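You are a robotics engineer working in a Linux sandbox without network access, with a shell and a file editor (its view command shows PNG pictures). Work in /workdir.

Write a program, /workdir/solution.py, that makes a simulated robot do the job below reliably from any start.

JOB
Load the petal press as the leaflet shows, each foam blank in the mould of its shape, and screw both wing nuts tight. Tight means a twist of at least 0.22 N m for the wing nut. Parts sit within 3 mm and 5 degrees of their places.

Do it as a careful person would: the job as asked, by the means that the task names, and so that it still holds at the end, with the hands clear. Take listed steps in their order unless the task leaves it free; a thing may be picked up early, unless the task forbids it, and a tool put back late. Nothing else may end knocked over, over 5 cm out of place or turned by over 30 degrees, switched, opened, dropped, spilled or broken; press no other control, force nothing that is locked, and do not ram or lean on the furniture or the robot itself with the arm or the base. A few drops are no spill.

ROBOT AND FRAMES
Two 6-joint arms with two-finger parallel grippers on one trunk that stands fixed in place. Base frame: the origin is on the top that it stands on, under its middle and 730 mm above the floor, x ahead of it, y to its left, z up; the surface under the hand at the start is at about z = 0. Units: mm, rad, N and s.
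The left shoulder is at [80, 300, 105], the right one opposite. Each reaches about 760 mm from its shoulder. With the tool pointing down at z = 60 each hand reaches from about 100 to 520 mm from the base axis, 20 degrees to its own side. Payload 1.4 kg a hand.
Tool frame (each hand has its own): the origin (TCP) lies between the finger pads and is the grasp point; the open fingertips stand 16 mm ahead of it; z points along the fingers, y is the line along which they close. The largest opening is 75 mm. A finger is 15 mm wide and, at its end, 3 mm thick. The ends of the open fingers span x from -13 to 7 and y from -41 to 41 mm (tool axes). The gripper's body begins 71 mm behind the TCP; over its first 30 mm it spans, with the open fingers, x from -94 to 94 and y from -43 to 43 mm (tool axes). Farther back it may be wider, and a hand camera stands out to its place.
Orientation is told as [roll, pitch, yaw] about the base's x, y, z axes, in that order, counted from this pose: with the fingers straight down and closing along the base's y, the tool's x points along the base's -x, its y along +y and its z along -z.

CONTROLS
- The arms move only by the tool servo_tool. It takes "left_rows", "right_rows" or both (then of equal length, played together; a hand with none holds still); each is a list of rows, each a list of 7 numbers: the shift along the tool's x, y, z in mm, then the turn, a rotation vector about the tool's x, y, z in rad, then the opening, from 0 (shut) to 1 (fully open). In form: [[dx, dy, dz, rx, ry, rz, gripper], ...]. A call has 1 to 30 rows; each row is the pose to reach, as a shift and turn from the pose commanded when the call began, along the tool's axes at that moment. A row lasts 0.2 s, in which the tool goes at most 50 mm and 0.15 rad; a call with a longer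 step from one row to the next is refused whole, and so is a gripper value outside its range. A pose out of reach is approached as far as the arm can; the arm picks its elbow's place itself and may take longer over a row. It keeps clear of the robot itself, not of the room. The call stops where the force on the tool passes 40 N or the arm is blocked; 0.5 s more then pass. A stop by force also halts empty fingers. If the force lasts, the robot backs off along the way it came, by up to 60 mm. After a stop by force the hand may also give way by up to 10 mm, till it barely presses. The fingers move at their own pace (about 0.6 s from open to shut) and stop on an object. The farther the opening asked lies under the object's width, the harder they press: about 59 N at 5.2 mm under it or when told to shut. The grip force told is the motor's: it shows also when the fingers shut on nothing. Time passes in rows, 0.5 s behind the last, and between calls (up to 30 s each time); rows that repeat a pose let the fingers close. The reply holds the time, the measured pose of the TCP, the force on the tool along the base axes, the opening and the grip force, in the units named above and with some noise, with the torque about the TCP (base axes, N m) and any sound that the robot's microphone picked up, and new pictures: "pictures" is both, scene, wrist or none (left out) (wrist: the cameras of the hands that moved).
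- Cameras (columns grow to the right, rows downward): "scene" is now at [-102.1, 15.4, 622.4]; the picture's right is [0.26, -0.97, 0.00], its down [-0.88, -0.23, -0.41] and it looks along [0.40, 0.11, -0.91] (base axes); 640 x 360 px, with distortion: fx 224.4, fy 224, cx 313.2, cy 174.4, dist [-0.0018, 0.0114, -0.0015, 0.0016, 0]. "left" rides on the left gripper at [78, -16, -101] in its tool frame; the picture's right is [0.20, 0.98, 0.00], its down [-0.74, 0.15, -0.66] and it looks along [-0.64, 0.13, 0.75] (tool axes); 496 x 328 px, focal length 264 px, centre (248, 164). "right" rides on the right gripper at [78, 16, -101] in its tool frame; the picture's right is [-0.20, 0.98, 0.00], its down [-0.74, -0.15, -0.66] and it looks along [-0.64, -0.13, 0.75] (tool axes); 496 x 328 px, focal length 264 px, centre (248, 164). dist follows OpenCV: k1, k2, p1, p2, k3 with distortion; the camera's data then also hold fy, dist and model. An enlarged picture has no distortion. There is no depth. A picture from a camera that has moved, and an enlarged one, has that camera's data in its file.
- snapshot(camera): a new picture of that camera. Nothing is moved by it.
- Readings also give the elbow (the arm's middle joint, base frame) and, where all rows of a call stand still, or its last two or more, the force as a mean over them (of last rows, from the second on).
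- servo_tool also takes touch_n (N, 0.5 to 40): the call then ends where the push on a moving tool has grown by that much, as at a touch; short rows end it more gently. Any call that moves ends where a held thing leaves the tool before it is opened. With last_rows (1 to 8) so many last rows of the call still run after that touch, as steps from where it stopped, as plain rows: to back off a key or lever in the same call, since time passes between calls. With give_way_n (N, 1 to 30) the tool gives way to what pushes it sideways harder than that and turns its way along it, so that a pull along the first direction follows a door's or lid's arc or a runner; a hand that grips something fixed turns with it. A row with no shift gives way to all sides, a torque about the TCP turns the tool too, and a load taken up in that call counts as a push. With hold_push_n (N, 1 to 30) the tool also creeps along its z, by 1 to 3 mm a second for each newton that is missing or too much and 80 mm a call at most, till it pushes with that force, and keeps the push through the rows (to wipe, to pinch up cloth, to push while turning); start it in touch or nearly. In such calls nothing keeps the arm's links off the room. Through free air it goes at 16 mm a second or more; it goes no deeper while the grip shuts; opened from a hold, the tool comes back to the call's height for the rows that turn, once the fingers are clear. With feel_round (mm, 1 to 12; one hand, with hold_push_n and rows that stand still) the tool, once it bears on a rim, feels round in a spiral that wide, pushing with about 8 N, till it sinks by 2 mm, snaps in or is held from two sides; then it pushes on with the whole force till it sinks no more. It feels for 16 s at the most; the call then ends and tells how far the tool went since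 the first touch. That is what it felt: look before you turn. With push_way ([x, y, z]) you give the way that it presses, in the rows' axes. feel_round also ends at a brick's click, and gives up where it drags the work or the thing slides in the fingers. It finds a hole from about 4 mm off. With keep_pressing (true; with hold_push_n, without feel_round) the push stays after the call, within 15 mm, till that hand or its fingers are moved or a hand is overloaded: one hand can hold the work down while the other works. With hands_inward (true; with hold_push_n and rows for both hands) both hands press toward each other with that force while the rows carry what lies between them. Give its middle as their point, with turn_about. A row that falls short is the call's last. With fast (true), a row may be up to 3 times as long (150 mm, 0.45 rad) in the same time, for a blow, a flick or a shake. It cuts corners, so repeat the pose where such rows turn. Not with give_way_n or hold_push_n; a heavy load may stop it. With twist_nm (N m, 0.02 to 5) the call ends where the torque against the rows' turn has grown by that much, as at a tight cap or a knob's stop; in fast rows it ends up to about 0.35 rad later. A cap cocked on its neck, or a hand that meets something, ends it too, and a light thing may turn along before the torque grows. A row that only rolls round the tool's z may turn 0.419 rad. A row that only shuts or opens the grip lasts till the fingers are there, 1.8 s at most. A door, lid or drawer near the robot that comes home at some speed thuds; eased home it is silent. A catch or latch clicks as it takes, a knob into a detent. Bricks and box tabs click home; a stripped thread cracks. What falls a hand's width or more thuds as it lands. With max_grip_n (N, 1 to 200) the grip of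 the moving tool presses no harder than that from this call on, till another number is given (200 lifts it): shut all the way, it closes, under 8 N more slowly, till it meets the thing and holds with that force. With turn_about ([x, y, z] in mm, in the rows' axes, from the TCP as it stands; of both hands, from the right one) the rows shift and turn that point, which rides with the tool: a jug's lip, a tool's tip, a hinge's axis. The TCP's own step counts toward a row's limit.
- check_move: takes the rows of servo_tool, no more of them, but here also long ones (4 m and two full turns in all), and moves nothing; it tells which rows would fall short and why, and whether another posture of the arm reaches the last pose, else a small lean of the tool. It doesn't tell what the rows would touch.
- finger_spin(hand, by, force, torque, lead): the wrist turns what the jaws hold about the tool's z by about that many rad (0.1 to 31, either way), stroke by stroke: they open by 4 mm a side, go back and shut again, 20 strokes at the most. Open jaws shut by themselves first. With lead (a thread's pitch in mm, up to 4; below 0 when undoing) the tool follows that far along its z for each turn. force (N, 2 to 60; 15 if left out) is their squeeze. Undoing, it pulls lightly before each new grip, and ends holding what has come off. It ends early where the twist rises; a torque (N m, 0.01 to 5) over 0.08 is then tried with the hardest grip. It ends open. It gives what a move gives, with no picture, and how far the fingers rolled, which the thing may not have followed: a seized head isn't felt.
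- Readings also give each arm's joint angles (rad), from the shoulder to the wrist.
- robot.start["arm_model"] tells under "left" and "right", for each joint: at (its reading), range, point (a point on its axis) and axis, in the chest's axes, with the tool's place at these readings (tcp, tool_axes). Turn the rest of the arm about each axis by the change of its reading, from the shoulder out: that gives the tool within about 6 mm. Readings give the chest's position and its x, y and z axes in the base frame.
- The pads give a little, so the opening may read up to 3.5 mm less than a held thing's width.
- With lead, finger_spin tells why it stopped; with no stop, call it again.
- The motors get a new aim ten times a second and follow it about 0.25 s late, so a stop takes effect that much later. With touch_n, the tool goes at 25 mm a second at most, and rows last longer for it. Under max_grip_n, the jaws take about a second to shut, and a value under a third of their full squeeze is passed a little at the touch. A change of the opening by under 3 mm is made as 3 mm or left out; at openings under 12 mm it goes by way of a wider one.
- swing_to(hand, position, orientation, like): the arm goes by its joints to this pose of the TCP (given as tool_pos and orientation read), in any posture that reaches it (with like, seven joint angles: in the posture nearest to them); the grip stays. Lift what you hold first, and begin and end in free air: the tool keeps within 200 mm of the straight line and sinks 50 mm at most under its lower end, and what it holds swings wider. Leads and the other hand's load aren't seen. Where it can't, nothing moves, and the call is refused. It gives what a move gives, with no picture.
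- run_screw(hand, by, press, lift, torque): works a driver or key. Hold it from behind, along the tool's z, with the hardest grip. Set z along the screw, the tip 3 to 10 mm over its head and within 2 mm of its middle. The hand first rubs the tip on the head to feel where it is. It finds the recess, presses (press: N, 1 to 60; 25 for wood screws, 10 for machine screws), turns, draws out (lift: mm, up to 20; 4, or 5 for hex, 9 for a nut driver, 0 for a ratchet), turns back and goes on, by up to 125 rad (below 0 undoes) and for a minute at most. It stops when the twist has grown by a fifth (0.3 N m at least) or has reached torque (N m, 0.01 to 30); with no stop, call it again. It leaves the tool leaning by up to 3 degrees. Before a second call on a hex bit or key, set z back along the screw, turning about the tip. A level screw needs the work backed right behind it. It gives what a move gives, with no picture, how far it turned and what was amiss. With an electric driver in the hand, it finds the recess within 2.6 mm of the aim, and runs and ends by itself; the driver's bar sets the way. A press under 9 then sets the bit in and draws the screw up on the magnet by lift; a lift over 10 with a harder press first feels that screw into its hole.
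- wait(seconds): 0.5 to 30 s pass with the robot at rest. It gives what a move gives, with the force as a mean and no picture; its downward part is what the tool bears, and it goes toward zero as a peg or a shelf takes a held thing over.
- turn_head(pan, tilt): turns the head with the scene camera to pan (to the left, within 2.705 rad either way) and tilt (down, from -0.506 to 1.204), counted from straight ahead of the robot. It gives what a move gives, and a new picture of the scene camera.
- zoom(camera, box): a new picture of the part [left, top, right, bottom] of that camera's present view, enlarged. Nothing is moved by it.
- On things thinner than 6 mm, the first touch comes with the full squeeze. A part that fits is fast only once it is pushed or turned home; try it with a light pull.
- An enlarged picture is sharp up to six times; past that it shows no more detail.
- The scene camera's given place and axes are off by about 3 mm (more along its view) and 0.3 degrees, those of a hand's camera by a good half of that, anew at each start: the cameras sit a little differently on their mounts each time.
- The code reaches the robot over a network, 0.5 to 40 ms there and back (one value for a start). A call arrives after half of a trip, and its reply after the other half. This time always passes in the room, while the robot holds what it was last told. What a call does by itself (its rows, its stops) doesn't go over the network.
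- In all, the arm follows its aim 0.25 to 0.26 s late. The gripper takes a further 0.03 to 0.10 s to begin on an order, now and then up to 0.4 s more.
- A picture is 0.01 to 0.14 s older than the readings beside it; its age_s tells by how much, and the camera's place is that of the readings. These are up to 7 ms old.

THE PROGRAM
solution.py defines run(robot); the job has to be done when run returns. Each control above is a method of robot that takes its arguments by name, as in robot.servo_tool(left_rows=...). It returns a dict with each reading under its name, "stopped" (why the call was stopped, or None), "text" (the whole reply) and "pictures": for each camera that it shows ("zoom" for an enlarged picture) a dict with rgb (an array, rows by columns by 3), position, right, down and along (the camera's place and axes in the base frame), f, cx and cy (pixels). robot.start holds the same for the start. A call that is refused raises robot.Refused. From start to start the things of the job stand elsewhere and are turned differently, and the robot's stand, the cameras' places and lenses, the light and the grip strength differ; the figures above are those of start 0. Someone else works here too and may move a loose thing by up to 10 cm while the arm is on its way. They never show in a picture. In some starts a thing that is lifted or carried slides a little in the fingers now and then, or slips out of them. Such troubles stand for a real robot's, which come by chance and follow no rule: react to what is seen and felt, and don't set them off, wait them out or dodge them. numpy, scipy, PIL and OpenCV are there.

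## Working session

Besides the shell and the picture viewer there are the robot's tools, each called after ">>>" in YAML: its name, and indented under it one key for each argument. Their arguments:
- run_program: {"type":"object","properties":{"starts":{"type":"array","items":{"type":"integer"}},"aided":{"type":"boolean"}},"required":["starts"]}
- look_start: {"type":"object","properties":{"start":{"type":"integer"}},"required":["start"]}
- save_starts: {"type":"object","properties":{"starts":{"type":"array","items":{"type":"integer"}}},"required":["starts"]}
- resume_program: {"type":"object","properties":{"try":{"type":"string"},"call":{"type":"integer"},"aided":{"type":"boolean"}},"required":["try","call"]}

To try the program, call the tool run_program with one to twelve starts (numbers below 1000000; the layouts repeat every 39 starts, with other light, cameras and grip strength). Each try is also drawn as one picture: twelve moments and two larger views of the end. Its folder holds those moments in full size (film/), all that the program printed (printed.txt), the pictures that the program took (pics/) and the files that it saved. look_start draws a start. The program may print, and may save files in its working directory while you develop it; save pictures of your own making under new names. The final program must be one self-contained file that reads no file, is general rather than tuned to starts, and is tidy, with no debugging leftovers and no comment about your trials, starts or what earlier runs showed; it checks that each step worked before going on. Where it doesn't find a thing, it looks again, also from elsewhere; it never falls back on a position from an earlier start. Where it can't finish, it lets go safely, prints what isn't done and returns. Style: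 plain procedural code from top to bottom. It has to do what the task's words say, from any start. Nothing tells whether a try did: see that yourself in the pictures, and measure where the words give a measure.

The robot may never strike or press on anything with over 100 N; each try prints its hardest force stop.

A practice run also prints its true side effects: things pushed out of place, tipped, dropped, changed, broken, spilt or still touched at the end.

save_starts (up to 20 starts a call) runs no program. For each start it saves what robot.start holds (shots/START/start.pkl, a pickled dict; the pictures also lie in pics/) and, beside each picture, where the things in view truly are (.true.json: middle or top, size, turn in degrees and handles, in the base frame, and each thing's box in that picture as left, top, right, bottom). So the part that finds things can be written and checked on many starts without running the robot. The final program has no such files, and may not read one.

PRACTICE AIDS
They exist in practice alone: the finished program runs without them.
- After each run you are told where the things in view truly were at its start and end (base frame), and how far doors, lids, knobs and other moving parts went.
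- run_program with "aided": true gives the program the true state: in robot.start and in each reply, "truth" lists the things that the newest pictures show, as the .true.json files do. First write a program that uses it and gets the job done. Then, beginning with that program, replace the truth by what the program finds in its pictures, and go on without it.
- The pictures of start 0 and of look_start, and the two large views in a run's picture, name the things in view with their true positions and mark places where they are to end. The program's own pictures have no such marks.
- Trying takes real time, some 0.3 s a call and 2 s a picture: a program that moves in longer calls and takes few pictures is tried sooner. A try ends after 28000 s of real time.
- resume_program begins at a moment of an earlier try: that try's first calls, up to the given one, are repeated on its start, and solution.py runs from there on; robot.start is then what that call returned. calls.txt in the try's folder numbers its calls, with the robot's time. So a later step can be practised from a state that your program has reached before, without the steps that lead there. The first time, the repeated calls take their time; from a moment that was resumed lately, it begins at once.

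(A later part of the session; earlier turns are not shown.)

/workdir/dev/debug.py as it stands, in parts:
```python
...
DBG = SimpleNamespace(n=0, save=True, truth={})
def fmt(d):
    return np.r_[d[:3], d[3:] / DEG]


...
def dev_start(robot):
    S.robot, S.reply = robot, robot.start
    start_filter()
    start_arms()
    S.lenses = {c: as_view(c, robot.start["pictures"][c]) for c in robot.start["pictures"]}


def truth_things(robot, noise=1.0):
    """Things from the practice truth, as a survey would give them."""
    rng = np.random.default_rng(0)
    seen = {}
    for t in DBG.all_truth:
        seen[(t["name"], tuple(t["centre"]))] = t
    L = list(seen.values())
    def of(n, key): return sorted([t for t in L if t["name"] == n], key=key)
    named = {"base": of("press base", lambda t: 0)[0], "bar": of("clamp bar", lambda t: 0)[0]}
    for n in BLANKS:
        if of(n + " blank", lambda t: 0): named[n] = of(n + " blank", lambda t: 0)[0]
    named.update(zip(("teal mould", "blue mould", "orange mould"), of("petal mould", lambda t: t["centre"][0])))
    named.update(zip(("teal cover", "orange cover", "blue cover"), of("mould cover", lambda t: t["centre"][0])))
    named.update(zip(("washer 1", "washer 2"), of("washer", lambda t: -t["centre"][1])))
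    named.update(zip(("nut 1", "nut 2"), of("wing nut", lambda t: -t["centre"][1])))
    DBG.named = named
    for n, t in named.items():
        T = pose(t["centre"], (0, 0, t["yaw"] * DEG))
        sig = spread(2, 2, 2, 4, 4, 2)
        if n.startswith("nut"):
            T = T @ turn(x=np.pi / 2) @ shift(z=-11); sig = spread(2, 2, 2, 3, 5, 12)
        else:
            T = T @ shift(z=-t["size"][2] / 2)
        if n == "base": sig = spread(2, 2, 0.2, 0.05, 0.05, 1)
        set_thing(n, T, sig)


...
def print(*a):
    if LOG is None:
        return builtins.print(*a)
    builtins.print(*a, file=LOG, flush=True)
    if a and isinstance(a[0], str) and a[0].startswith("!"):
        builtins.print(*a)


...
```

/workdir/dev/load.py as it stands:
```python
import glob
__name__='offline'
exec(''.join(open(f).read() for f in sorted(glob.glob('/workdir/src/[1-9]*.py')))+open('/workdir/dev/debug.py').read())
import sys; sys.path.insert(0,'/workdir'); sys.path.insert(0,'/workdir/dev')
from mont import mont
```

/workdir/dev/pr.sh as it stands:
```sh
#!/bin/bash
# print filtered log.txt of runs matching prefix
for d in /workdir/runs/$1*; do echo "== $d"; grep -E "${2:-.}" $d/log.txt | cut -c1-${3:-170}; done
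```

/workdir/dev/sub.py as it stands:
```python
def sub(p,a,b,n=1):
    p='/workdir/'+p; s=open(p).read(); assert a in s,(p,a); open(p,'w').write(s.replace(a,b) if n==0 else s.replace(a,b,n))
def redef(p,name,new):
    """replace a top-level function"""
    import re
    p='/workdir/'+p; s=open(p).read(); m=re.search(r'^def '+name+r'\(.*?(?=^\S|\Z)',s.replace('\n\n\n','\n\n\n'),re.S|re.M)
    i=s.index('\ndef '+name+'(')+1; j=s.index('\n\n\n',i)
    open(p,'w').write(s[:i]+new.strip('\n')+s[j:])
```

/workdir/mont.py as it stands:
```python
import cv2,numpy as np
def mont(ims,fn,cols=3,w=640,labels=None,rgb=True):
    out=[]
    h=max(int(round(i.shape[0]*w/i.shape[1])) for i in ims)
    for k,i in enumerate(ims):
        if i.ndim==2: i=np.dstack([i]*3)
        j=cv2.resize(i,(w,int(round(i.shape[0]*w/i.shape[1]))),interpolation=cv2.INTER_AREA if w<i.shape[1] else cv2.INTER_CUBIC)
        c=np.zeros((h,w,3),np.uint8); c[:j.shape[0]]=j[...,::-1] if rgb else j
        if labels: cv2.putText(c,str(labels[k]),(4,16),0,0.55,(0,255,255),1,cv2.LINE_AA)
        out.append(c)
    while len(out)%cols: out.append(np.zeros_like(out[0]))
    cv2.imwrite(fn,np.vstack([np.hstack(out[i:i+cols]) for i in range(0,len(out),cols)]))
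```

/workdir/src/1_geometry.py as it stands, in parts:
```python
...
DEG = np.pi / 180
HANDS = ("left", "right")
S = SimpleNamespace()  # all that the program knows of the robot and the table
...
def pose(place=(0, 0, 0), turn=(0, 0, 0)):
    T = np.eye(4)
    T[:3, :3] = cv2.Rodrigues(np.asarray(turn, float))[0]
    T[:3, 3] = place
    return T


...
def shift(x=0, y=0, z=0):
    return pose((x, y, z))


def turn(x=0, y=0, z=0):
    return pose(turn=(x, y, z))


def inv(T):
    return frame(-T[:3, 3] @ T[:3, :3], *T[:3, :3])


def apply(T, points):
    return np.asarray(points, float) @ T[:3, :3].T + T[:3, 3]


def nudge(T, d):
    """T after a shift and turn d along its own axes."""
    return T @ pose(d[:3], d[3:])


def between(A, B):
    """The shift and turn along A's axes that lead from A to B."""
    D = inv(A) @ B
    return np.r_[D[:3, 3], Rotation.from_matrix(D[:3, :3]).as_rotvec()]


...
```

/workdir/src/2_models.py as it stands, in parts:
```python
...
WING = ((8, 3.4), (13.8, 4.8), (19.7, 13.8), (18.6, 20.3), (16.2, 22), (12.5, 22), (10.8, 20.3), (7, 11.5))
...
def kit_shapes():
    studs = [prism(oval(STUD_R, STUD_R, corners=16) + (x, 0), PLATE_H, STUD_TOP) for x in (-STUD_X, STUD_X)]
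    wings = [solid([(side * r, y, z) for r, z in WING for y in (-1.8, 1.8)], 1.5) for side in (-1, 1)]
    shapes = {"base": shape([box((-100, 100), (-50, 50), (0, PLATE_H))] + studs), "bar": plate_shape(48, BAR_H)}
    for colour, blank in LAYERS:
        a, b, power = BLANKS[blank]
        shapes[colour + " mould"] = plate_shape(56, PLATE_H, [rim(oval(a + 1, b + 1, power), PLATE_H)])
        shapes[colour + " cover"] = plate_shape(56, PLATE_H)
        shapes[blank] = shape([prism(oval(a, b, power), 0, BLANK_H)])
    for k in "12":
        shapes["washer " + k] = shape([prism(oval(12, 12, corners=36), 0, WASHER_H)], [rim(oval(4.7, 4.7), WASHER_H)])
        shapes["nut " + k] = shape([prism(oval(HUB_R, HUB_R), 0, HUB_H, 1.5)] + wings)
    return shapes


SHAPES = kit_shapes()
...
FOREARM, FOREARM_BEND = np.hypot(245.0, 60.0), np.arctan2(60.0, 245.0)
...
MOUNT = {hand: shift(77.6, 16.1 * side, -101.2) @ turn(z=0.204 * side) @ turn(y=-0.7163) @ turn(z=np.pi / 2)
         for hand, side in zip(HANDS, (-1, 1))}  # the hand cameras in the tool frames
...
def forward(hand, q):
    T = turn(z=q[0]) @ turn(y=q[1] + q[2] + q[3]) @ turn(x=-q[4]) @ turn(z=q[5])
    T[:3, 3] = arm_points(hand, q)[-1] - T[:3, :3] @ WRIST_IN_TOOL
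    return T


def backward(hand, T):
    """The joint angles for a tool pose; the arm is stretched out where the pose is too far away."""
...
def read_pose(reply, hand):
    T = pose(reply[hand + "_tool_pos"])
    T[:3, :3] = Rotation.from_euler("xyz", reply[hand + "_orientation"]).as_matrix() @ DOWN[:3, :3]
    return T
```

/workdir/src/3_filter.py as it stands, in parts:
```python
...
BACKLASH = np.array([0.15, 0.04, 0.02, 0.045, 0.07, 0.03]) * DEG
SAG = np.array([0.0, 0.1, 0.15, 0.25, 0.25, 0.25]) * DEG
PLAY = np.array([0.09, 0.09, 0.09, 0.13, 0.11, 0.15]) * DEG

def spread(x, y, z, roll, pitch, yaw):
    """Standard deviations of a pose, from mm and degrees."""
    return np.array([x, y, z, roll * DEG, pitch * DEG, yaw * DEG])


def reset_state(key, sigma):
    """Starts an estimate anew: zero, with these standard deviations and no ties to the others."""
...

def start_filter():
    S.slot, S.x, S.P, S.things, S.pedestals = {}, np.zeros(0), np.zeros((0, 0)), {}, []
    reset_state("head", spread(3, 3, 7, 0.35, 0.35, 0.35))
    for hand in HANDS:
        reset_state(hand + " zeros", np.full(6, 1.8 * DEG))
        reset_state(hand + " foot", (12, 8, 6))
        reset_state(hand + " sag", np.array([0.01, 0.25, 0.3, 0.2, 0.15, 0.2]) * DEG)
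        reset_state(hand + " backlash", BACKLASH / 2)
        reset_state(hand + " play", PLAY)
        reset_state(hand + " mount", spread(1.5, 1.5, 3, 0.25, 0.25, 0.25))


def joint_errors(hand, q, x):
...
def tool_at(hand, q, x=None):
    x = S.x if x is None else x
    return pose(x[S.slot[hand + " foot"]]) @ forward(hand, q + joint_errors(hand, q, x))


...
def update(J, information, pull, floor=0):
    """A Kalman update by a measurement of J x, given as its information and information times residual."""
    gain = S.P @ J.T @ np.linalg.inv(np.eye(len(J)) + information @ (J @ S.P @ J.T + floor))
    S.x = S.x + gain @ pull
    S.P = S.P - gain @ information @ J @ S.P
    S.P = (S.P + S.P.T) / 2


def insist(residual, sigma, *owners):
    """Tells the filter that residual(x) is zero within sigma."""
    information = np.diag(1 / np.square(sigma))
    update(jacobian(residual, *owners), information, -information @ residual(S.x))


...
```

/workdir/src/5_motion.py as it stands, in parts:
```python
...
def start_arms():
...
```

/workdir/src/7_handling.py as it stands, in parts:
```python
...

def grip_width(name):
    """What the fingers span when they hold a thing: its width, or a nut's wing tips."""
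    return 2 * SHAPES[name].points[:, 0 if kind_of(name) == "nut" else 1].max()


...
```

```bash
cd /workdir && dev/pr.sh 018 'zeros|foot|sag|mount|head' ; grep -h "fit#" runs/018_start6/log.txt | sed -n 16,110p | cut -c1-120
```

```text
== /workdir/runs/018_start12
   left zeros [ 0.13 -0.22 -0.45 -3.74 -1.59  2.  ] +- [0.12 0.22 0.46 0.35 0.08 0.15]
   left sag [ 0.    0.07 -0.07 -0.11 -0.14 -0.17] +- [0.01 0.11 0.27 0.11 0.06 0.09]
   foot [-16.64   3.01  -0.85] +- [0.71 0.83 1.58]
   left mount [ 1.58  0.07 -0.57  0.04 -0.01  0.1 ] +- [0.28 0.18 0.21 0.06 0.1  0.08]
   head [ 3.15 -2.67 -2.3  -0.06  0.03 -0.14] +- [1.28 1.48 0.84 0.11 0.08 0.09]
   right zeros [-0.51  0.21 -0.68 -2.18  0.98 -0.16] +- [0.16 0.43 0.48 0.37 0.12 0.2 ]
   right sag [ 0.    0.17  0.21 -0.01 -0.13 -0.21] +- [0.01 0.15 0.27 0.12 0.09 0.09]
   foot [-10.89  -1.85   0.66] +- [1.46 1.05 1.88]
   right mount [ 0.41  0.01  1.54  0.01 -0.    0.01] +- [0.34 0.21 0.25 0.08 0.12 0.08]
   head [ 3.95 -2.23 -1.27 -0.03 -0.04 -0.12] +- [1.24 1.42 0.77 0.1  0.08 0.09]
== /workdir/runs/018_start15
   left zeros [-0.08 -0.61  0.14 -5.32  0.25 -0.03] +- [0.11 0.19 0.41 0.29 0.09 0.15]
   left sag [ 0.    0.18 -0.06 -0.05 -0.06 -0.19] +- [0.01 0.1  0.27 0.12 0.07 0.09]
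   foot [-21.08   0.58   0.91] +- [0.71 0.8  1.29]
   left mount [-0.39 -0.98  0.41  0.14 -0.21  0.1 ] +- [0.3  0.18 0.21 0.06 0.11 0.08]
   head [ 4.64 -2.13 -6.4  -0.31  0.24 -0.09] +- [1.27 1.4  0.76 0.1  0.08 0.09]
   right zeros [ 0.68 -0.14 -0.59 -1.6  -2.39  4.18] +- [0.13 0.36 0.49 0.38 0.1  0.18]
   right sag [ 0.    0.21  0.02 -0.01 -0.05 -0.17] +- [0.01 0.14 0.28 0.12 0.08 0.1 ]
   foot [-9.36 -0.48  0.67] +- [1.17 1.   1.87]
   right mount [ 0.02  0.89 -1.34  0.07 -0.    0.08] +- [0.33 0.22 0.26 0.07 0.12 0.09]
   head [ 5.01 -2.1  -5.86 -0.31  0.21 -0.08] +- [1.21 1.33 0.68 0.1  0.08 0.08]
== /workdir/runs/018_start6
   left zeros [ 0.16 -0.59  0.58  2.5  -1.7  -1.56] +- [0.13 0.19 0.43 0.32 0.08 0.16]
   left sag [ 0.    0.09 -0.08  0.13 -0.16 -0.16] +- [0.01 0.11 0.27 0.11 0.07 0.1 ]
   foot [13.38  5.02 -2.85] +- [0.72 0.81 1.37]
   left mount [ 1.29 -1.35 -1.16 -0.05 -0.04 -0.16] +- [0.29 0.18 0.21 0.06 0.1  0.08]
   head [-1.27 -1.11 -7.64 -0.61  0.26  0.1 ] +- [1.4  1.51 0.87 0.11 0.09 0.09]
   right zeros [ 0.44 -0.33  0.11 -1.58 -1.81 -1.64] +- [0.15 0.38 0.49 0.36 0.11 0.19]
   right sag [ 0.    0.19  0.12 -0.06 -0.19 -0.16] +- [0.01 0.15 0.28 0.13 0.08 0.1 ]
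   foot [-4.71  2.01  1.64] +- [1.25 1.04 1.77]
   right mount [-0.25  0.05 -1.18  0.04  0.03  0.01] +- [0.33 0.21 0.25 0.07 0.12 0.09]
   head [-0.57 -1.64 -6.74 -0.66  0.2   0.14] +- [1.29 1.43 0.76 0.1  0.08 0.09]
   fit#16 left fingers: q=0.76 n=146 chi=1.6 d=[-1.9  -0.84  0.09 -0.09 -0.02  0.12]
   fit#17 left base: q=0.85 n=338 chi=1.8 d=[-3.66 -7.83  0.99 -2.22  1.91 -1.3 ]
   fit#18 left base: q=0.83 n=428 chi=2.6 d=[-1.85  3.61  2.63 -0.03  0.52 -0.26]
   fit#19 left base: q=0.83 n=455 chi=2.0 d=[-0.62  2.3   0.04  0.14 -0.06 -0.07]
   fit#20 left base: q=0.80 n=359 chi=2.7 d=[ 0.4   0.57  0.23 -0.29  0.34 -0.22]
   fit#21 left fingers: q=0.82 n=146 chi=0.1 d=[ 0.05  0.04 -0.11 -0.02 -0.03 -0.01]
   fit#22 left blue mould: q=0.69 n=268 chi=1.2 d=[-1.07 -2.19 -2.21 -0.05 -0.15 -0.15]
   fit#23 left blue mould: q=0.64 n=197 chi=221.4 d=[  4.9  -23.17  -2.7   -1.51  -0.41  -2.7 ]
   fit#24 left blue mould: q=0.84 n=260 chi=55.5 d=[13.91 -0.86  2.42  1.72  0.68  0.03]
   fit#25 left blue mould: q=0.88 n=195 chi=0.2 d=[ 0.08 -0.19 -0.38 -0.09  0.11 -0.16]
   fit#26 left fingers: q=0.75 n=146 chi=0.1 d=[ 0.05  0.02 -0.08 -0.05 -0.01  0.03]
   fit#27 left base: q=0.86 n=237 chi=0.8 d=[ 0.88  0.19  0.63  0.09 -0.19  0.05]
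   fit#28 left base: q=0.85 n=412 chi=0.6 d=[-0.57  0.76  0.34  0.2   0.18  0.04]
   fit#29 left base: q=0.83 n=462 chi=0.3 d=[-0.3   0.   -0.36  0.08 -0.    0.08]
   fit#30 left base: q=0.81 n=465 chi=0.9 d=[-0.69 -0.42 -0.17  0.1   0.08  0.14]
   fit#31 left fingers: q=0.84 n=146 chi=0.1 d=[ 0.05  0.01 -0.09 -0.02 -0.02 -0.  ]
   fit#32 left teal mould: q=0.87 n=254 chi=2.6 d=[ 1.38 -1.13 -0.31 -0.25 -0.1  -0.32]
   fit#33 left teal mould: q=0.87 n=248 chi=2.3 d=[ 1.41 -0.96 -0.92 -0.21 -0.21  0.05]
   fit#34 left teal mould: q=0.78 n=267 chi=1.7 d=[ 0.4   0.77 -2.38  0.13 -0.11 -0.04]
   fit#35 left teal mould: q=0.74 n=300 chi=1.3 d=[-1.74  0.52  0.28  0.01  0.15 -0.23]
   fit#36 left fingers: q=0.85 n=146 chi=0.1 d=[ 0.05  0.   -0.   -0.03 -0.02 -0.01]
   fit#37 left bar: q=0.81 n=212 chi=2.0 d=[ 1.66 -1.52  1.58 -0.42 -0.27 -0.06]
   fit#38 left bar: q=0.82 n=268 chi=22.1 d=[-1.28 -1.09  0.59 -5.26 -0.26 -0.38]
   fit#39 left bar: q=0.80 n=264 chi=1.5 d=[ 0.24  0.11  0.18 -0.59 -0.02  0.  ]
   fit#40 left bar: q=0.86 n=274 chi=1.3 d=[ 0.1  -1.39 -0.39 -0.27 -0.01 -0.12]
   fit#41 left fingers: q=0.82 n=146 chi=0.1 d=[ 0.08 -0.03 -0.02 -0.01 -0.02  0.  ]
   fit#42 left orange mould: q=0.88 n=300 chi=0.5 d=[ 0.46  0.73 -0.45  0.07  0.07  0.14]
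   fit#43 left orange mould: q=0.83 n=300 chi=0.4 d=[ 0.2   0.56  0.43  0.09 -0.2   0.03]
   fit#44 left orange mould: q=0.81 n=296 chi=1.1 d=[-0.86 -0.03 -1.64 -0.1   0.24  0.11]
   fit#45 left orange mould: q=0.79 n=288 chi=0.4 d=[ 0.64  0.45  0.03  0.12 -0.03 -0.02]
   fit#46 left fingers: q=0.86 n=146 chi=0.2 d=[ 0.07 -0.01 -0.02 -0.04 -0.04  0.01]
   fit#47 left base: q=0.78 n=433 chi=0.8 d=[-0.04 -0.56 -0.61 -0.16 -0.05  0.03]
   fit#48 left base: q=0.88 n=358 chi=0.2 d=[ 0.68  0.15 -0.17  0.03 -0.1  -0.01]
   fit#49 left base: q=0.82 n=458 chi=0.3 d=[-0.56 -0.11 -0.05 -0.02  0.02  0.02]
   fit#50 left base: q=0.78 n=326 chi=1.4 d=[-0.11  0.76  0.23  0.27  0.02  0.07]
   fit#51 left fingers: q=0.79 n=146 chi=0.1 d=[ 0.06 -0.01 -0.01  0.   -0.02 -0.  ]
   fit#52 left teal cover: q=0.84 n=245 chi=4.2 d=[-1.27  1.6   2.95 -0.01 -0.47  0.06]
   fit#53 left teal cover: q=0.85 n=247 chi=0.8 d=[-0.95  0.73  0.36  0.17 -0.1   0.11]
   fit#54 left teal cover: q=0.83 n=280 chi=1.0 d=[-0.81  0.8   0.61  0.19 -0.05 -0.07]
   fit#55 left teal cover: q=0.84 n=229 chi=3.6 d=[ 0.51  2.06  2.19  0.59 -0.09  0.  ]
   fit#56 left fingers: q=0.85 n=146 chi=0.1 d=[ 0.04 -0.03 -0.03 -0.02 -0.02  0.  ]
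   fit#57 left blue mould: q=0.80 n=274 chi=1.0 d=[ 0.05  1.44 -0.45  0.17  0.07 -0.23]
   fit#58 left blue mould: q=0.88 n=260 chi=1.0 d=[-0.68 -1.06  0.24 -0.22  0.04  0.19]
   fit#59 left blue mould: q=0.88 n=250 chi=0.8 d=[ 0.34 -0.89  0.39 -0.12  0.    0.14]
   fit#60 left blue mould: q=0.85 n=270 chi=1.0 d=[-0.14 -0.91  0.56 -0.16 -0.1  -0.1 ]
   fit#61 left fingers: q=0.80 n=146 chi=0.1 d=[ 0.04 -0.04 -0.   -0.01 -0.02 -0.  ]
   fit#62 left bar: q=0.84 n=236 chi=1.3 d=[ 0.29 -0.49  0.4  -0.25  0.06  0.24]
   fit#63 left bar: q=0.86 n=230 chi=5.5 d=[-0.61 -2.03  1.12 -0.39  0.01 -0.06]
   fit#64 left bar: q=0.79 n=238 chi=0.6 d=[-0.53  0.08 -0.59 -0.08  0.13 -0.11]
   fit#65 left bar: q=0.89 n=222 chi=3.6 d=[-0.91 -2.05  0.85 -0.39  0.03 -0.05]
   fit#66 right fingers: q=0.83 n=146 chi=0.2 d=[-0.74  0.    0.77  0.05 -0.04 -0.03]
   fit#67 right bar: q=0.93 n=224 chi=2.2 d=[-3.18 -4.71 -8.98  0.36  2.3  -1.32]
   fit#68 right bar: q=0.83 n=262 chi=2.2 d=[ 1.38 -1.94  1.16 -0.25  0.63  0.04]
   fit#69 right bar: q=0.86 n=255 chi=0.2 d=[ 0.02 -0.37 -0.2  -0.14  0.04  0.04]
   fit#70 right bar: q=0.94 n=212 chi=0.1 d=[ 0.03 -0.35 -0.45 -0.03  0.05 -0.01]
   fit#71 right fingers: q=0.80 n=146 chi=0.1 d=[ 0.06  0.04  0.07 -0.02 -0.02  0.02]
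   fit#72 right orange cover: q=0.90 n=243 chi=2.8 d=[-0.13 -1.65 -2.98 -0.39 -0.07  0.3 ]
   fit#73 right orange cover: q=0.93 n=252 chi=1.1 d=[-1.59  0.78 -1.75  0.16 -0.01 -0.15]
   fit#74 right orange cover: q=0.92 n=231 chi=1.5 d=[-1.06  0.72 -2.    0.32  0.11 -0.2 ]
   fit#75 right orange cover: q=0.88 n=224 chi=1.9 d=[ 2.27  0.01  0.23  0.04 -0.31  0.25]
   fit#76 right fingers: q=0.84 n=146 chi=0.1 d=[ 0.07  0.02  0.05 -0.   -0.03  0.01]
   fit#77 right teal cover: q=0.92 n=228 chi=1.1 d=[-0.69 -0.2  -0.78  0.36  0.12  0.01]
   fit#78 right teal cover: q=0.92 n=235 chi=0.9 d=[-0.61 -0.49  0.86  0.1   0.21  0.16]
   fit#79 right teal cover: q=0.96 n=219 chi=0.5 d=[-0.86  0.12  0.16  0.04  0.03 -0.07]
   fit#80 right teal cover: q=0.92 n=239 chi=0.3 d=[ 0.2  -0.16  0.29  0.04  0.06  0.1 ]
   fit#81 right fingers: q=0.81 n=146 chi=0.1 d=[ 0.08  0.01  0.    0.01 -0.03 -0.  ]
   fit#82 right blue cover: q=0.92 n=215 chi=0.7 d=[ 0.4  -0.07 -1.07 -0.23 -0.06  0.18]
   fit#83 right blue cover: q=0.92 n=280 chi=0.3 d=[ 0.6  -0.17 -0.73 -0.05 -0.07  0.03]
   fit#84 right blue cover: q=0.93 n=280 chi=0.8 d=[-0.22  0.06 -0.6   0.03  0.23 -0.09]
   fit#85 right blue cover: q=0.93 n=280 chi=0.3 d=[ 0.47 -0.17 -0.23 -0.03 -0.1   0.11]
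   fit#86 right fingers: q=0.85 n=146 chi=0.1 d=[ 0.05 -0.01  0.03  0.02 -0.02 -0.01]
   fit#87 right base: q=0.90 n=440 chi=6.7 d=[-0.89 -1.39  3.8  -0.66 -0.26 -0.33]
   fit#88 right base: q=0.90 n=460 chi=4.4 d=[-1.41 -1.25  2.78 -0.58 -0.14 -0.31]
   fit#89 right base: q=0.78 n=398 chi=3.3 d=[ 1.09 -0.73  2.62 -0.3  -0.04  0.02]
   fit#90 right base: q=0.87 n=437 chi=0.9 d=[ 0.79  0.5  -0.32  0.02 -0.27  0.01]
   fit#91 right fingers: q=0.85 n=146 chi=0.1 d=[ 0.06 -0.01  0.04  0.03 -0.03 -0.01]
   fit#92 right orange cover: q=0.89 n=280 chi=0.1 d=[-0.13  0.09 -0.11  0.02 -0.09 -0.01]
   fit#93 right orange cover: q=0.90 n=274 chi=0.9 d=[-0.13  0.89 -0.97  0.08  0.13  0.07]
   fit#94 right orange cover: q=0.90 n=257 chi=0.1 d=[-0.21  0.26 -0.08  0.03  0.03 -0.03]
   fit#95 right orange cover: q=0.92 n=169 chi=1.0 d=[ 0.17  0.88 -0.86  0.19 -0.01  0.17]
   fit#96 right fingers: q=0.83 n=146 chi=0.1 d=[ 0.05 -0.   -0.02  0.01 -0.02 -0.  ]
   fit#97 right bar: q=0.92 n=235 chi=1.3 d=[-1.25 -1.57 -1.3  -0.22  0.21  0.01]
   fit#98 right bar: q=0.94 n=211 chi=1.2 d=[-0.33 -1.27 -1.1  -0.18  0.13  0.05]
   fit#99 right bar: q=0.95 n=274 chi=0.5 d=[ 0.32 -0.71 -0.65 -0.06  0.1  -0.13]
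   fit#100 right bar: q=0.94 n=274 chi=1.0 d=[-1.02 -0.76 -1.44 -0.16  0.19  0.02]
```

```bash
cd /workdir && cat > /tmp/cal3.py <<'E'
exec(open('/workdir/dev/load.py').read())
from scipy.optimize import least_squares
def loads(q):
    pitch = q[1] + q[2] + q[3]
    wrist = np.sin(pitch) * np.cos(q[4])
    elbow = np.sin(q[1] + q[2] - FOREARM_BEND) + 0.4 * wrist
    roll = np.sin(pitch) * np.sin(q[5]) - np.cos(pitch) * np.sin(q[4]) * np.cos(q[5])
    return np.r_[0, 1.3 * np.sin(q[1]) + elbow, elbow, wrist,np.cos(pitch) * np.sin(q[4]),roll]
for s in (6,12,15):
    log0,named,mounts,st=pickle.load(open(f'/workdir/runs/018_start{s}/out.pkl','rb'))
    for hand in HANDS:
        log=[l for l in log0 if l['hand']==hand and not (s==6 and l['name']=='blue mould') and not (s==12 and l['name']=='orange cover')]
        names=sorted({l['name'] for l in log}); q0=backward(hand,read_pose(st,hand))
        for l in log: l['L']=np.linalg.cholesky(np.linalg.inv(np.linalg.inv(l['H'])+np.diag(spread(.2,.2,.2,.1,.1,.1)**2))).T; l['ld']=loads(l['q'])
        T0={n:[l for l in log if l['name']==n][-1]['T'] for n in names}
        for use in ('wl','wlg'):
            def res(p,show=False):
                z,m,w,sg,g,ft=p[:6],p[6:12],p[12:18],p[18:24],p[24:30],p[30:33]; b=p[33:].reshape(-1,6); R=[];D=[];pr=[]
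                Bs={n:nudge(T0[n],b[i]*spread(1,1,1,1,1,1)) for i,n in enumerate(names)}
                for n in names:
                    c=apply(Bs[n],(0,0,named[n]['size'][2]/2)); pr+=list((c-named[n]['centre'])/.3)
                    if named[n]['tilt']==0: pr+=list(Bs[n][:2,2]/(.2*DEG))
                for l in log:
                    q=l['q']; e=z+w*l['way']+sg*l['ld']+g*np.tanh(l['ld']/.1)*('g' in use)
                    Z=inv(nudge(pose(ft)@forward(hand,q+e*DEG)@MOUNT[hand],m*spread(1,1,1,1,1,1)))@Bs[l['name']]
                    d=between(l['Z'],Z); R.append(l['L']@d); D.append(fmt(d))
                if show: return np.array(R),np.array(D)
                return np.r_[np.concatenate(R),z/[.6,.6,.6,3,2,2],(m-fmt(mounts[hand]))/[.5,.5,.5,.2,.2,.2],w/.3,sg/.5,g/.3,ft/20,pr,p[33:]/5]
            r=least_squares(res,np.zeros(33+6*len(names))); R,D=res(r.x,True); p=r.x
            e0=(p[:6]+p[18:24]*loads(q0))*DEG
            print(s,hand,len(log),use,'chi',(R**2).sum(1).mean().round(1),'rms',D.std(0),'z',p[:6])
            print('     way',p[12:18],'sag',p[18:24],'g',p[24:30])
            print('     foot',p[30:33],'start err',(forward(hand,q0+e0)-forward(hand,q0))[:3,3]+p[30:33],'zeros only',(forward(hand,q0+p[:6]*DEG)-forward(hand,q0))[:3,3]+p[30:33])
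E
python3 /tmp/cal3.py | cut -c1-220
```

```text
6 left 32 wl chi 10.6 rms [1.04 0.79 1.54 0.89 0.5  0.22] z [ 0.2  -0.91  1.51  2.79 -1.87 -1.22]
     way [-0.16 -0.11 -0.05 -0.09 -0.02 -0.05] sag [-0.    0.31 -0.75  0.59  0.58  0.11] g [-0. -0. -0.  0. -0. -0.]
     foot [14.36  4.92 -3.27] start err [-0.36 -0.12 -0.91] zeros only [-3.43 -0.12 -0.89]
6 left 32 wlg chi 7.3 rms [0.99 0.63 1.48 0.91 0.49 0.22] z [ 0.22 -0.87  1.47  2.71 -1.86 -1.21]
     way [-0.14 -0.13 -0.05 -0.06  0.01 -0.05] sag [ 0.    0.34 -1.07  0.39 -0.25 -0.31] g [-0.    0.02  0.37  0.23  0.32  0.14]
     foot [14.66  4.86 -2.95] start err [ 1.68 -0.09  0.12] zeros only [-2.65 -0.05 -0.71]
6 right 28 wl chi 7.5 rms [1.2  0.84 1.44 0.42 0.44 0.29] z [ 0.66 -0.84 -0.31 -1.56 -1.6  -1.61]
     way [-0.16 -0.02 -0.02 -0.03 -0.15 -0.05] sag [0.   0.47 0.87 0.46 0.1  0.09] g [ 0. -0.  0. -0.  0.  0.]
     foot [-1.99  1.34  1.15] start err [ 2.45 -0.59 -1.41] zeros only [ 5.45 -0.52  5.88]
6 right 28 wlg chi 7.5 rms [1.19 0.86 1.45 0.42 0.44 0.29] z [ 0.66 -0.66 -0.27 -1.43 -1.6  -1.56]
     way [-0.16 -0.02 -0.01 -0.03 -0.15 -0.04] sag [0.   0.45 0.82 0.58 0.17 0.21] g [-0.   -0.17 -0.07 -0.08 -0.03 -0.07]
     foot [-1.89  1.34  0.6 ] start err [ 2.1  -0.53 -2.69] zeros only [ 4.92 -0.46  4.25]
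12 left 39 wl chi 8.3 rms [0.55 0.57 0.73 0.79 0.39 0.16] z [ 0.26 -0.1   1.06 -3.99 -1.72  1.89]
     way [-0.11  0.01 -0.03 -0.03 -0.02 -0.02] sag [-0.    0.11 -0.87  0.58  0.54  0.06] g [-0.  0.  0.  0.  0. -0.]
     foot [-16.04   2.22   2.19] start err [-1.28 10.64 -1.48] zeros only [-4.3   8.22 -4.38]
12 left 39 wlg chi 8.2 rms [0.57 0.56 0.72 0.79 0.39 0.16] z [ 0.26 -0.09  0.92 -4.01 -1.72  1.89]
     way [-0.11  0.02 -0.03 -0.03 -0.01 -0.02] sag [-0.    0.1  -0.96  0.6   0.29 -0.09] g [0.   0.01 0.23 0.02 0.1  0.06]
     foot [-16.06   2.2    2.32] start err [-0.49 11.32 -0.46] zeros only [-3.83  8.64 -3.78]
12 right 20 wl chi 66.4 rms [1.79 0.96 3.74 0.82 0.41 0.26] z [-0.22 -1.03 -1.96 -2.13  1.03  0.04]
     way [-0.2  -0.02 -0.03  0.05 -0.22 -0.02] sag [-0.    0.69  1.88  0.26  0.05  0.05] g [ 0. -0.  0. -0.  0. -0.]
     foot [-8.05 -2.33 -1.49] start err [ 1.29 -0.52 -2.79] zeros only [ 7.77 -0.48 10.52]
12 right 20 wlg chi 62.1 rms [1.76 0.95 3.74 0.82 0.41 0.27] z [-0.11 -0.97 -1.47 -2.24  1.02 -0.06]
     way [-0.22 -0.01 -0.03  0.03 -0.24 -0.  ] sag [-0.    0.75  2.12 -0.42 -1.04  0.25] g [-0.   -0.27 -0.37  0.23  0.51 -0.1 ]
     foot [-6.84 -2.45  0.58] start err [ 0.14 -0.09 -4.45] zeros only [ 7.67 -0.06 10.23]
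15 left 39 wl chi 18.6 rms [1.03 0.95 1.38 0.58 0.43 0.2 ] z [-0.07 -1.08 -0.46 -5.24  0.21  0.39]
     way [-0.1   0.01 -0.02  0.01 -0.04 -0.05] sag [-0.    0.39  0.93  0.23  0.45  0.02] g [ 0.  0. -0. -0. -0. -0.]
     foot [-20.33   0.28   0.86] start err [-0.17  0.56 -1.38] zeros only [3.2  0.5  5.88]
15 left 39 wlg chi 18.4 rms [1.01 0.96 1.38 0.56 0.43 0.2 ] z [-0.08 -0.95 -0.27 -5.28  0.22  0.4 ]
     way [-0.1   0.01 -0.02  0.01 -0.01 -0.05] sag [-0.    0.37  0.84  0.24  0.06  0.06] g [ 0.   -0.07 -0.07  0.03  0.22 -0.02]
     foot [-20.34   0.33   1.28] start err [-0.36  0.55 -1.86] zeros only [2.71 0.51 4.82]
15 right 28 wl chi 4.1 rms [0.32 0.47 0.86 0.32 0.34 0.14] z [ 0.85 -0.5  -0.41 -1.48 -2.35  3.95]
     way [-0.16 -0.03 -0.01 -0.03 -0.09 -0.05] sag [ 0.    0.43 -0.15  1.05  0.34  0.06] g [ 0. -0. -0.  0. -0.  0.]
     foot [-8.83 -1.4  -0.52] start err [-0.31  0.   -0.52] zeros only [-1.17 -0.01  2.69]
15 right 28 wlg chi 3.7 rms [0.34 0.44 0.87 0.33 0.33 0.14] z [ 0.85 -0.42 -0.12 -1.78 -2.33  3.99]
     way [-0.16 -0.03 -0.02 -0.04 -0.08 -0.05] sag [ 0.    0.44 -0.07  0.68  0.01  0.08] g [-0.   -0.1  -0.03  0.12  0.15 -0.01]
     foot [-8.69 -1.38  1.03] start err [-0.31  0.13 -1.04] zeros only [-0.84  0.12  2.54]
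```

```bash
cd /workdir && cat > /tmp/t.py <<'E'
exec(open('/workdir/dev/load.py').read())
for s in range(20):
    st=pickle.load(open(f'shots/{s}/start.pkl','rb'))
    print(s,[ (np.array(st[h+'_tool_pos']), backward(h,read_pose(st,h))/DEG) for h in HANDS][0], np.array(st['right_tool_pos']))
E
python3 /tmp/t.py
```

```text
0 (array([397.9, 294.7, 116.9]), array([-0.54, 24.71, 76.24, 79.16, -0.52, -0.77])) [ 397.8 -293.7  124.6]
1 (array([397.6, 293.5, 122.5]), array([-0.69, 24.84, 74.8 , 80.58, -0.63, -0.8 ])) [ 397.9 -294.6  125. ]
2 (array([398.4, 294.2, 117.1]), array([-0.56, 24.83, 76.02, 79.26, -0.69, -0.67])) [ 397.7 -294.7  124.9]
3 (array([397.8, 293.9, 111.9]), array([-0.58, 24.58, 77.56, 77.91, -0.69, -0.87])) [ 398.2 -294.5  124.3]
4 (array([397.6, 294.6, 119.5]), array([-0.53, 24.73, 75.63, 79.8 , -0.58, -0.76])) [ 397.3 -294.2  125.6]
5 (array([398.5, 295. , 122.8]), array([-0.48, 24.83, 74.71, 80.46, -0.57, -0.65])) [ 397.9 -294.9  125.5]
6 (array([397.8, 293.8, 117.3]), array([-0.6 , 24.86, 75.96, 79.45, -0.69, -0.88])) [ 397.7 -294.1  125.2]
7 (array([394.6, 297.5, 119.1]), array([-0.44, 24.63, 75.98, 80.2 , -0.11,  0.53])) [ 397.7 -295.2  125. ]
8 (array([398. , 293.6, 117.7]), array([-0.61, 24.74, 76.01, 79.35, -0.75, -0.84])) [ 397.8 -294.3  125.3]
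9 (array([398.4, 294.6, 114.4]), array([-0.53, 24.69, 76.82, 78.48, -0.57, -0.76])) [ 399.  -294.8  124.4]
10 (array([397.6, 293.6, 117.2]), array([-0.71, 24.64, 76.27, 79.2 , -0.57, -0.71])) [ 397.4 -294.5  124.7]
11 (array([397.5, 294. , 117.9]), array([-0.5 , 24.73, 76.  , 79.48, -0.81, -0.9 ])) [ 398.8 -295.   125.1]
12 (array([248.3, 486.3, 117.5]), array([38.58,  6.29, 99.78, 74.64,  0.4 , 37.89])) [ 397.9 -294.1  125.2]
13 (array([397.8, 293.8, 117.3]), array([-0.55, 24.68, 76.19, 79.23, -0.8 , -0.83])) [ 397.7 -293.8  125.2]
14 (array([397. , 294.1, 113.6]), array([-0.58, 24.63, 77.14, 78.51, -0.63, -0.81])) [ 398.7 -293.8  124.6]
15 (array([396.1, 293.7, 123. ]), array([-0.61, 24.65, 74.99, 80.75, -0.69, -0.9 ])) [ 398.  -295.3  124.8]
16 (array([397.1, 294.6, 126.9]), array([-0.51, 24.97, 73.63, 81.79, -0.64, -0.74])) [ 398.8 -294.8  125.1]
17 (array([398.3, 293.7, 116.8]), array([-0.57, 24.8 , 76.13, 79.17, -0.8 , -0.75])) [ 397.7 -294.   124.6]
18 (array([265.7, 468.8, 115.8]), array([33.94,  7.1 , 99.25, 74.38,  0.35, 33.36])) [ 397.8 -294.4  125.3]
19 (array([398.4, 294.2, 111.6]), array([-0.59, 24.78, 77.35, 77.98, -0.57, -0.87])) [ 398.1 -294.2  125.2]
```

```bash
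cd /workdir && python3 - <<'E'
import sys; sys.path.insert(0,'dev')
from sub import *
sub('src/3_filter.py','''SAG = np.array([0.0, 0.1, 0.15, 0.25, 0.25, 0.25]) * DEG''','''SAG = np.array([0.0, 0.27, 0.2, 0.2, 0.13, 0.06]) * DEG''')
sub('src/3_filter.py','''

def spread(''','''HOME = np.array([0, 25, 75, 80, 0, 0]) * DEG  # here the TCP's place is read truly


def spread(''')
sub('src/3_filter.py','''        reset_state(hand + " zeros", np.full(6, 1.8 * DEG))
        reset_state(hand + " foot", (12, 8, 6))
        reset_state(hand + " sag", np.array([0.01, 0.25, 0.3, 0.2, 0.15, 0.2]) * DEG)
''','''        reset_state(hand + " zeros", np.array([0.7, 0.8, 0.8, 3.2, 2.0, 2.5]) * DEG)
        reset_state(hand + " foot", (30, 20, 15))
        reset_state(hand + " sag", np.array([0.01, 0.2, 0.3, 0.15, 0.12, 0.1]) * DEG)
''')
sub('src/3_filter.py','''spread(1.5, 1.5, 3, 0.25, 0.25, 0.25))
''','''spread(1.5, 1.5, 3, 0.25, 0.25, 0.25))
        insist(lambda x: (tool_at(hand, HOME, x) - forward(hand, HOME))[:3, 3], (2, 1.5, 2), hand)
''')
sub('dev/debug.py','''    start_filter()
    start_arms()
''','''    start_arms()
    start_filter()
''')
# nut: wings along y
sub('src/2_models.py','[(side * r, y, z) for r, z in WING for y in (-1.8, 1.8)]','[(x, side * r, z) for r, z in WING for x in (-1.8, 1.8)]')
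sub('dev/debug.py','T = T @ turn(x=np.pi / 2) @ shift(z=-11); sig = spread(2, 2, 2, 3, 5, 12)','T = T @ turn(x=np.pi / 2) @ shift(z=-11) @ turn(z=np.pi / 2); sig = spread(2, 2, 2, 5, 3, 12)')
redef('src/7_handling.py','grip_width','''
def grip_width(name):
    return 2 * SHAPES[name].points[:, 1].max()
''')
E
cat >> dev/debug.py <<'E'


def checkpoint(tag):
    state = {k: v for k, v in vars(S).items() if k not in ("robot",)}
    def plain(v):
        if isinstance(v, SimpleNamespace): return v
        return v
    state["reply"] = {k: v for k, v in S.reply.items() if k != "pictures"}
    pickle.dump((state, vars(DBG)), open(f"{tag}.pkl", "wb"))
    print("CHECKPOINT", tag, "time", S.reply["time_s"])


def restore(robot, path):
    state, dbg = pickle.load(open(path, "rb"))
    vars(S).update(state); vars(DBG).update(dbg); S.robot = robot


def forces(hand="left"):
    r = S.reply
    return f"t={r['time_s']:.0f} F={np.array(r[hand + '_contact_force'])} M={np.array(r[hand + '_wrist_torque'])} w={r[hand + '_width']} g={r[hand + '_gripper_force']}"
E
cat > /tmp/t.py <<'E'
import json,glob
for s in range(20):
    seen={}
    for f in glob.glob(f'/workdir/shots/{s}/pics/*.true.json'):
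        for t in json.load(open(f))['things']:
            if t['name']=='wing nut': seen[tuple(t['centre'])]=(t['yaw'],t['tilt'],t['foot_top_z'])
            if t['name']=='parts board': seen[('B',)+tuple(t['centre'])]=(t['yaw'])
    print(s,seen)
E
python3 /tmp/t.py
```

```text
0 {(102.0, -32.0, 9.0): (-149.0, 90, [0.0, 17.0]), (325.0, -206.0, 15.0): (-149.0, 90, [6.0, 23.0]), ('B', 364.0, 394.0, 7.0): -92.0}
1 {(141.0, -141.0, 9.0): (-57.0, 90, [0.0, 17.0]), (288.0, -415.0, 15.0): (-166.0, 90, [6.0, 23.0]), ('B', 375.0, 285.0, 7.0): -90.0}
2 {(118.0, 12.0, 9.0): (3.0, 90, [0.0, 17.0]), (242.0, 94.0, 15.0): (-13.0, 90, [6.0, 23.0]), ('B', 375.0, -45.0, 7.0): -90.0}
3 {(117.0, 52.0, 9.0): (34.0, 90, [0.0, 17.0]), (251.0, 63.0, 15.0): (-6.0, 90, [6.0, 23.0]), ('B', 358.0, 528.0, 7.0): -91.0}
4 {(211.0, 17.0, 14.0): (87.0, 90, [0.0, 28.0]), (264.0, -53.0, 14.0): (121.0, 90, [0.0, 28.0]), ('B', 354.0, 504.0, 7.0): -92.0, ('B', 366.0, -82.0, 7.0): -88.0}
5 {(142.0, 45.0, 9.0): (57.0, 90, [0.0, 17.0]), (91.0, -64.0, 9.0): (168.0, 90, [0.0, 17.0]), ('B', 360.0, 489.0, 7.0): -93.0}
6 {(59.0, -96.0, 9.0): (-56.0, 90, [0.0, 17.0]), (240.0, 72.0, 8.0): (111.0, 90, [-6.0, 22.0]), ('B', 375.0, 485.0, 7.0): -90.0}
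7 {(160.0, 34.0, 9.0): (-135.0, 90, [0.0, 17.0]), (232.0, -44.0, 15.0): (-36.0, 90, [6.0, 23.0]), ('B', 375.0, 485.0, 7.0): -90.0}
8 {(210.0, -100.0, 15.0): (73.0, 90, [6.0, 23.0]), (91.0, -12.0, 9.0): (-157.0, 90, [0.0, 17.0]), ('B', 325.0, -145.0, 7.0): -90.0}
9 {(255.0, -63.0, 15.0): (-134.0, 90, [6.0, 23.0]), (137.0, 59.0, 9.0): (9.0, 90, [0.0, 17.0])}
10 {(125.0, 67.0, 9.0): (-93.0, 90, [0.0, 17.0]), (261.0, -55.0, 15.0): (-14.0, 90, [6.0, 23.0]), ('B', 353.0, 478.0, 7.0): -93.0}
11 {(299.0, -107.0, 15.0): (-121.0, 90, [6.0, 23.0]), (114.0, 42.0, 9.0): (108.0, 90, [0.0, 17.0]), ('B', 371.0, 467.0, 7.0): -89.0}
12 {(226.0, -3.0, 15.0): (-127.0, 90, [6.0, 23.0]), (149.0, 76.0, 9.0): (-180.0, 90, [0.0, 17.0]), ('B', 373.0, 534.0, 7.0): -90.0}
13 {(163.0, 82.0, 15.0): (-68.0, 90, [6.0, 23.0]), (19.0, 114.0, 9.0): (-89.0, 90, [0.0, 17.0]), ('B', 320.0, -59.0, 7.0): -91.0}
14 {(237.0, 43.0, 15.0): (99.0, 90, [6.0, 23.0]), (263.0, -108.0, 15.0): (-18.0, 90, [6.0, 23.0]), ('B', 339.0, -108.0, 7.0): -89.0, ('B', 346.0, 500.0, 7.0): -94.0}
15 {(171.0, 35.0, 9.0): (53.0, 90, [0.0, 17.0]), (253.0, -81.0, 15.0): (172.0, 90, [6.0, 23.0]), ('B', 375.0, 485.0, 7.0): -90.0}
16 {(116.0, -45.0, 9.0): (104.0, 90, [0.0, 17.0]), (161.0, 14.0, 9.0): (143.0, 90, [0.0, 17.0]), ('B', 375.0, -95.0, 7.0): -90.0}
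17 {(219.0, 29.0, 9.0): (91.0, 90, [0.0, 17.0]), (170.0, -82.0, 9.0): (-138.0, 90, [0.0, 17.0]), ('B', 356.0, 440.0, 7.0): -96.0}
18 {(258.0, -224.0, 15.0): (-168.0, 90, [6.0, 23.0]), (307.0, -167.0, 15.0): (170.0, 90, [6.0, 23.0]), ('B', 358.0, 518.0, 7.0): -92.0}
19 {(161.0, -5.0, 9.0): (-144.0, 90, [0.0, 17.0]), (254.0, 57.0, 15.0): (-46.0, 90, [6.0, 23.0]), ('B', 357.0, 492.0, 7.0): -97.0, ('B', 375.0, -95.0, 7.0): -90.0}
```

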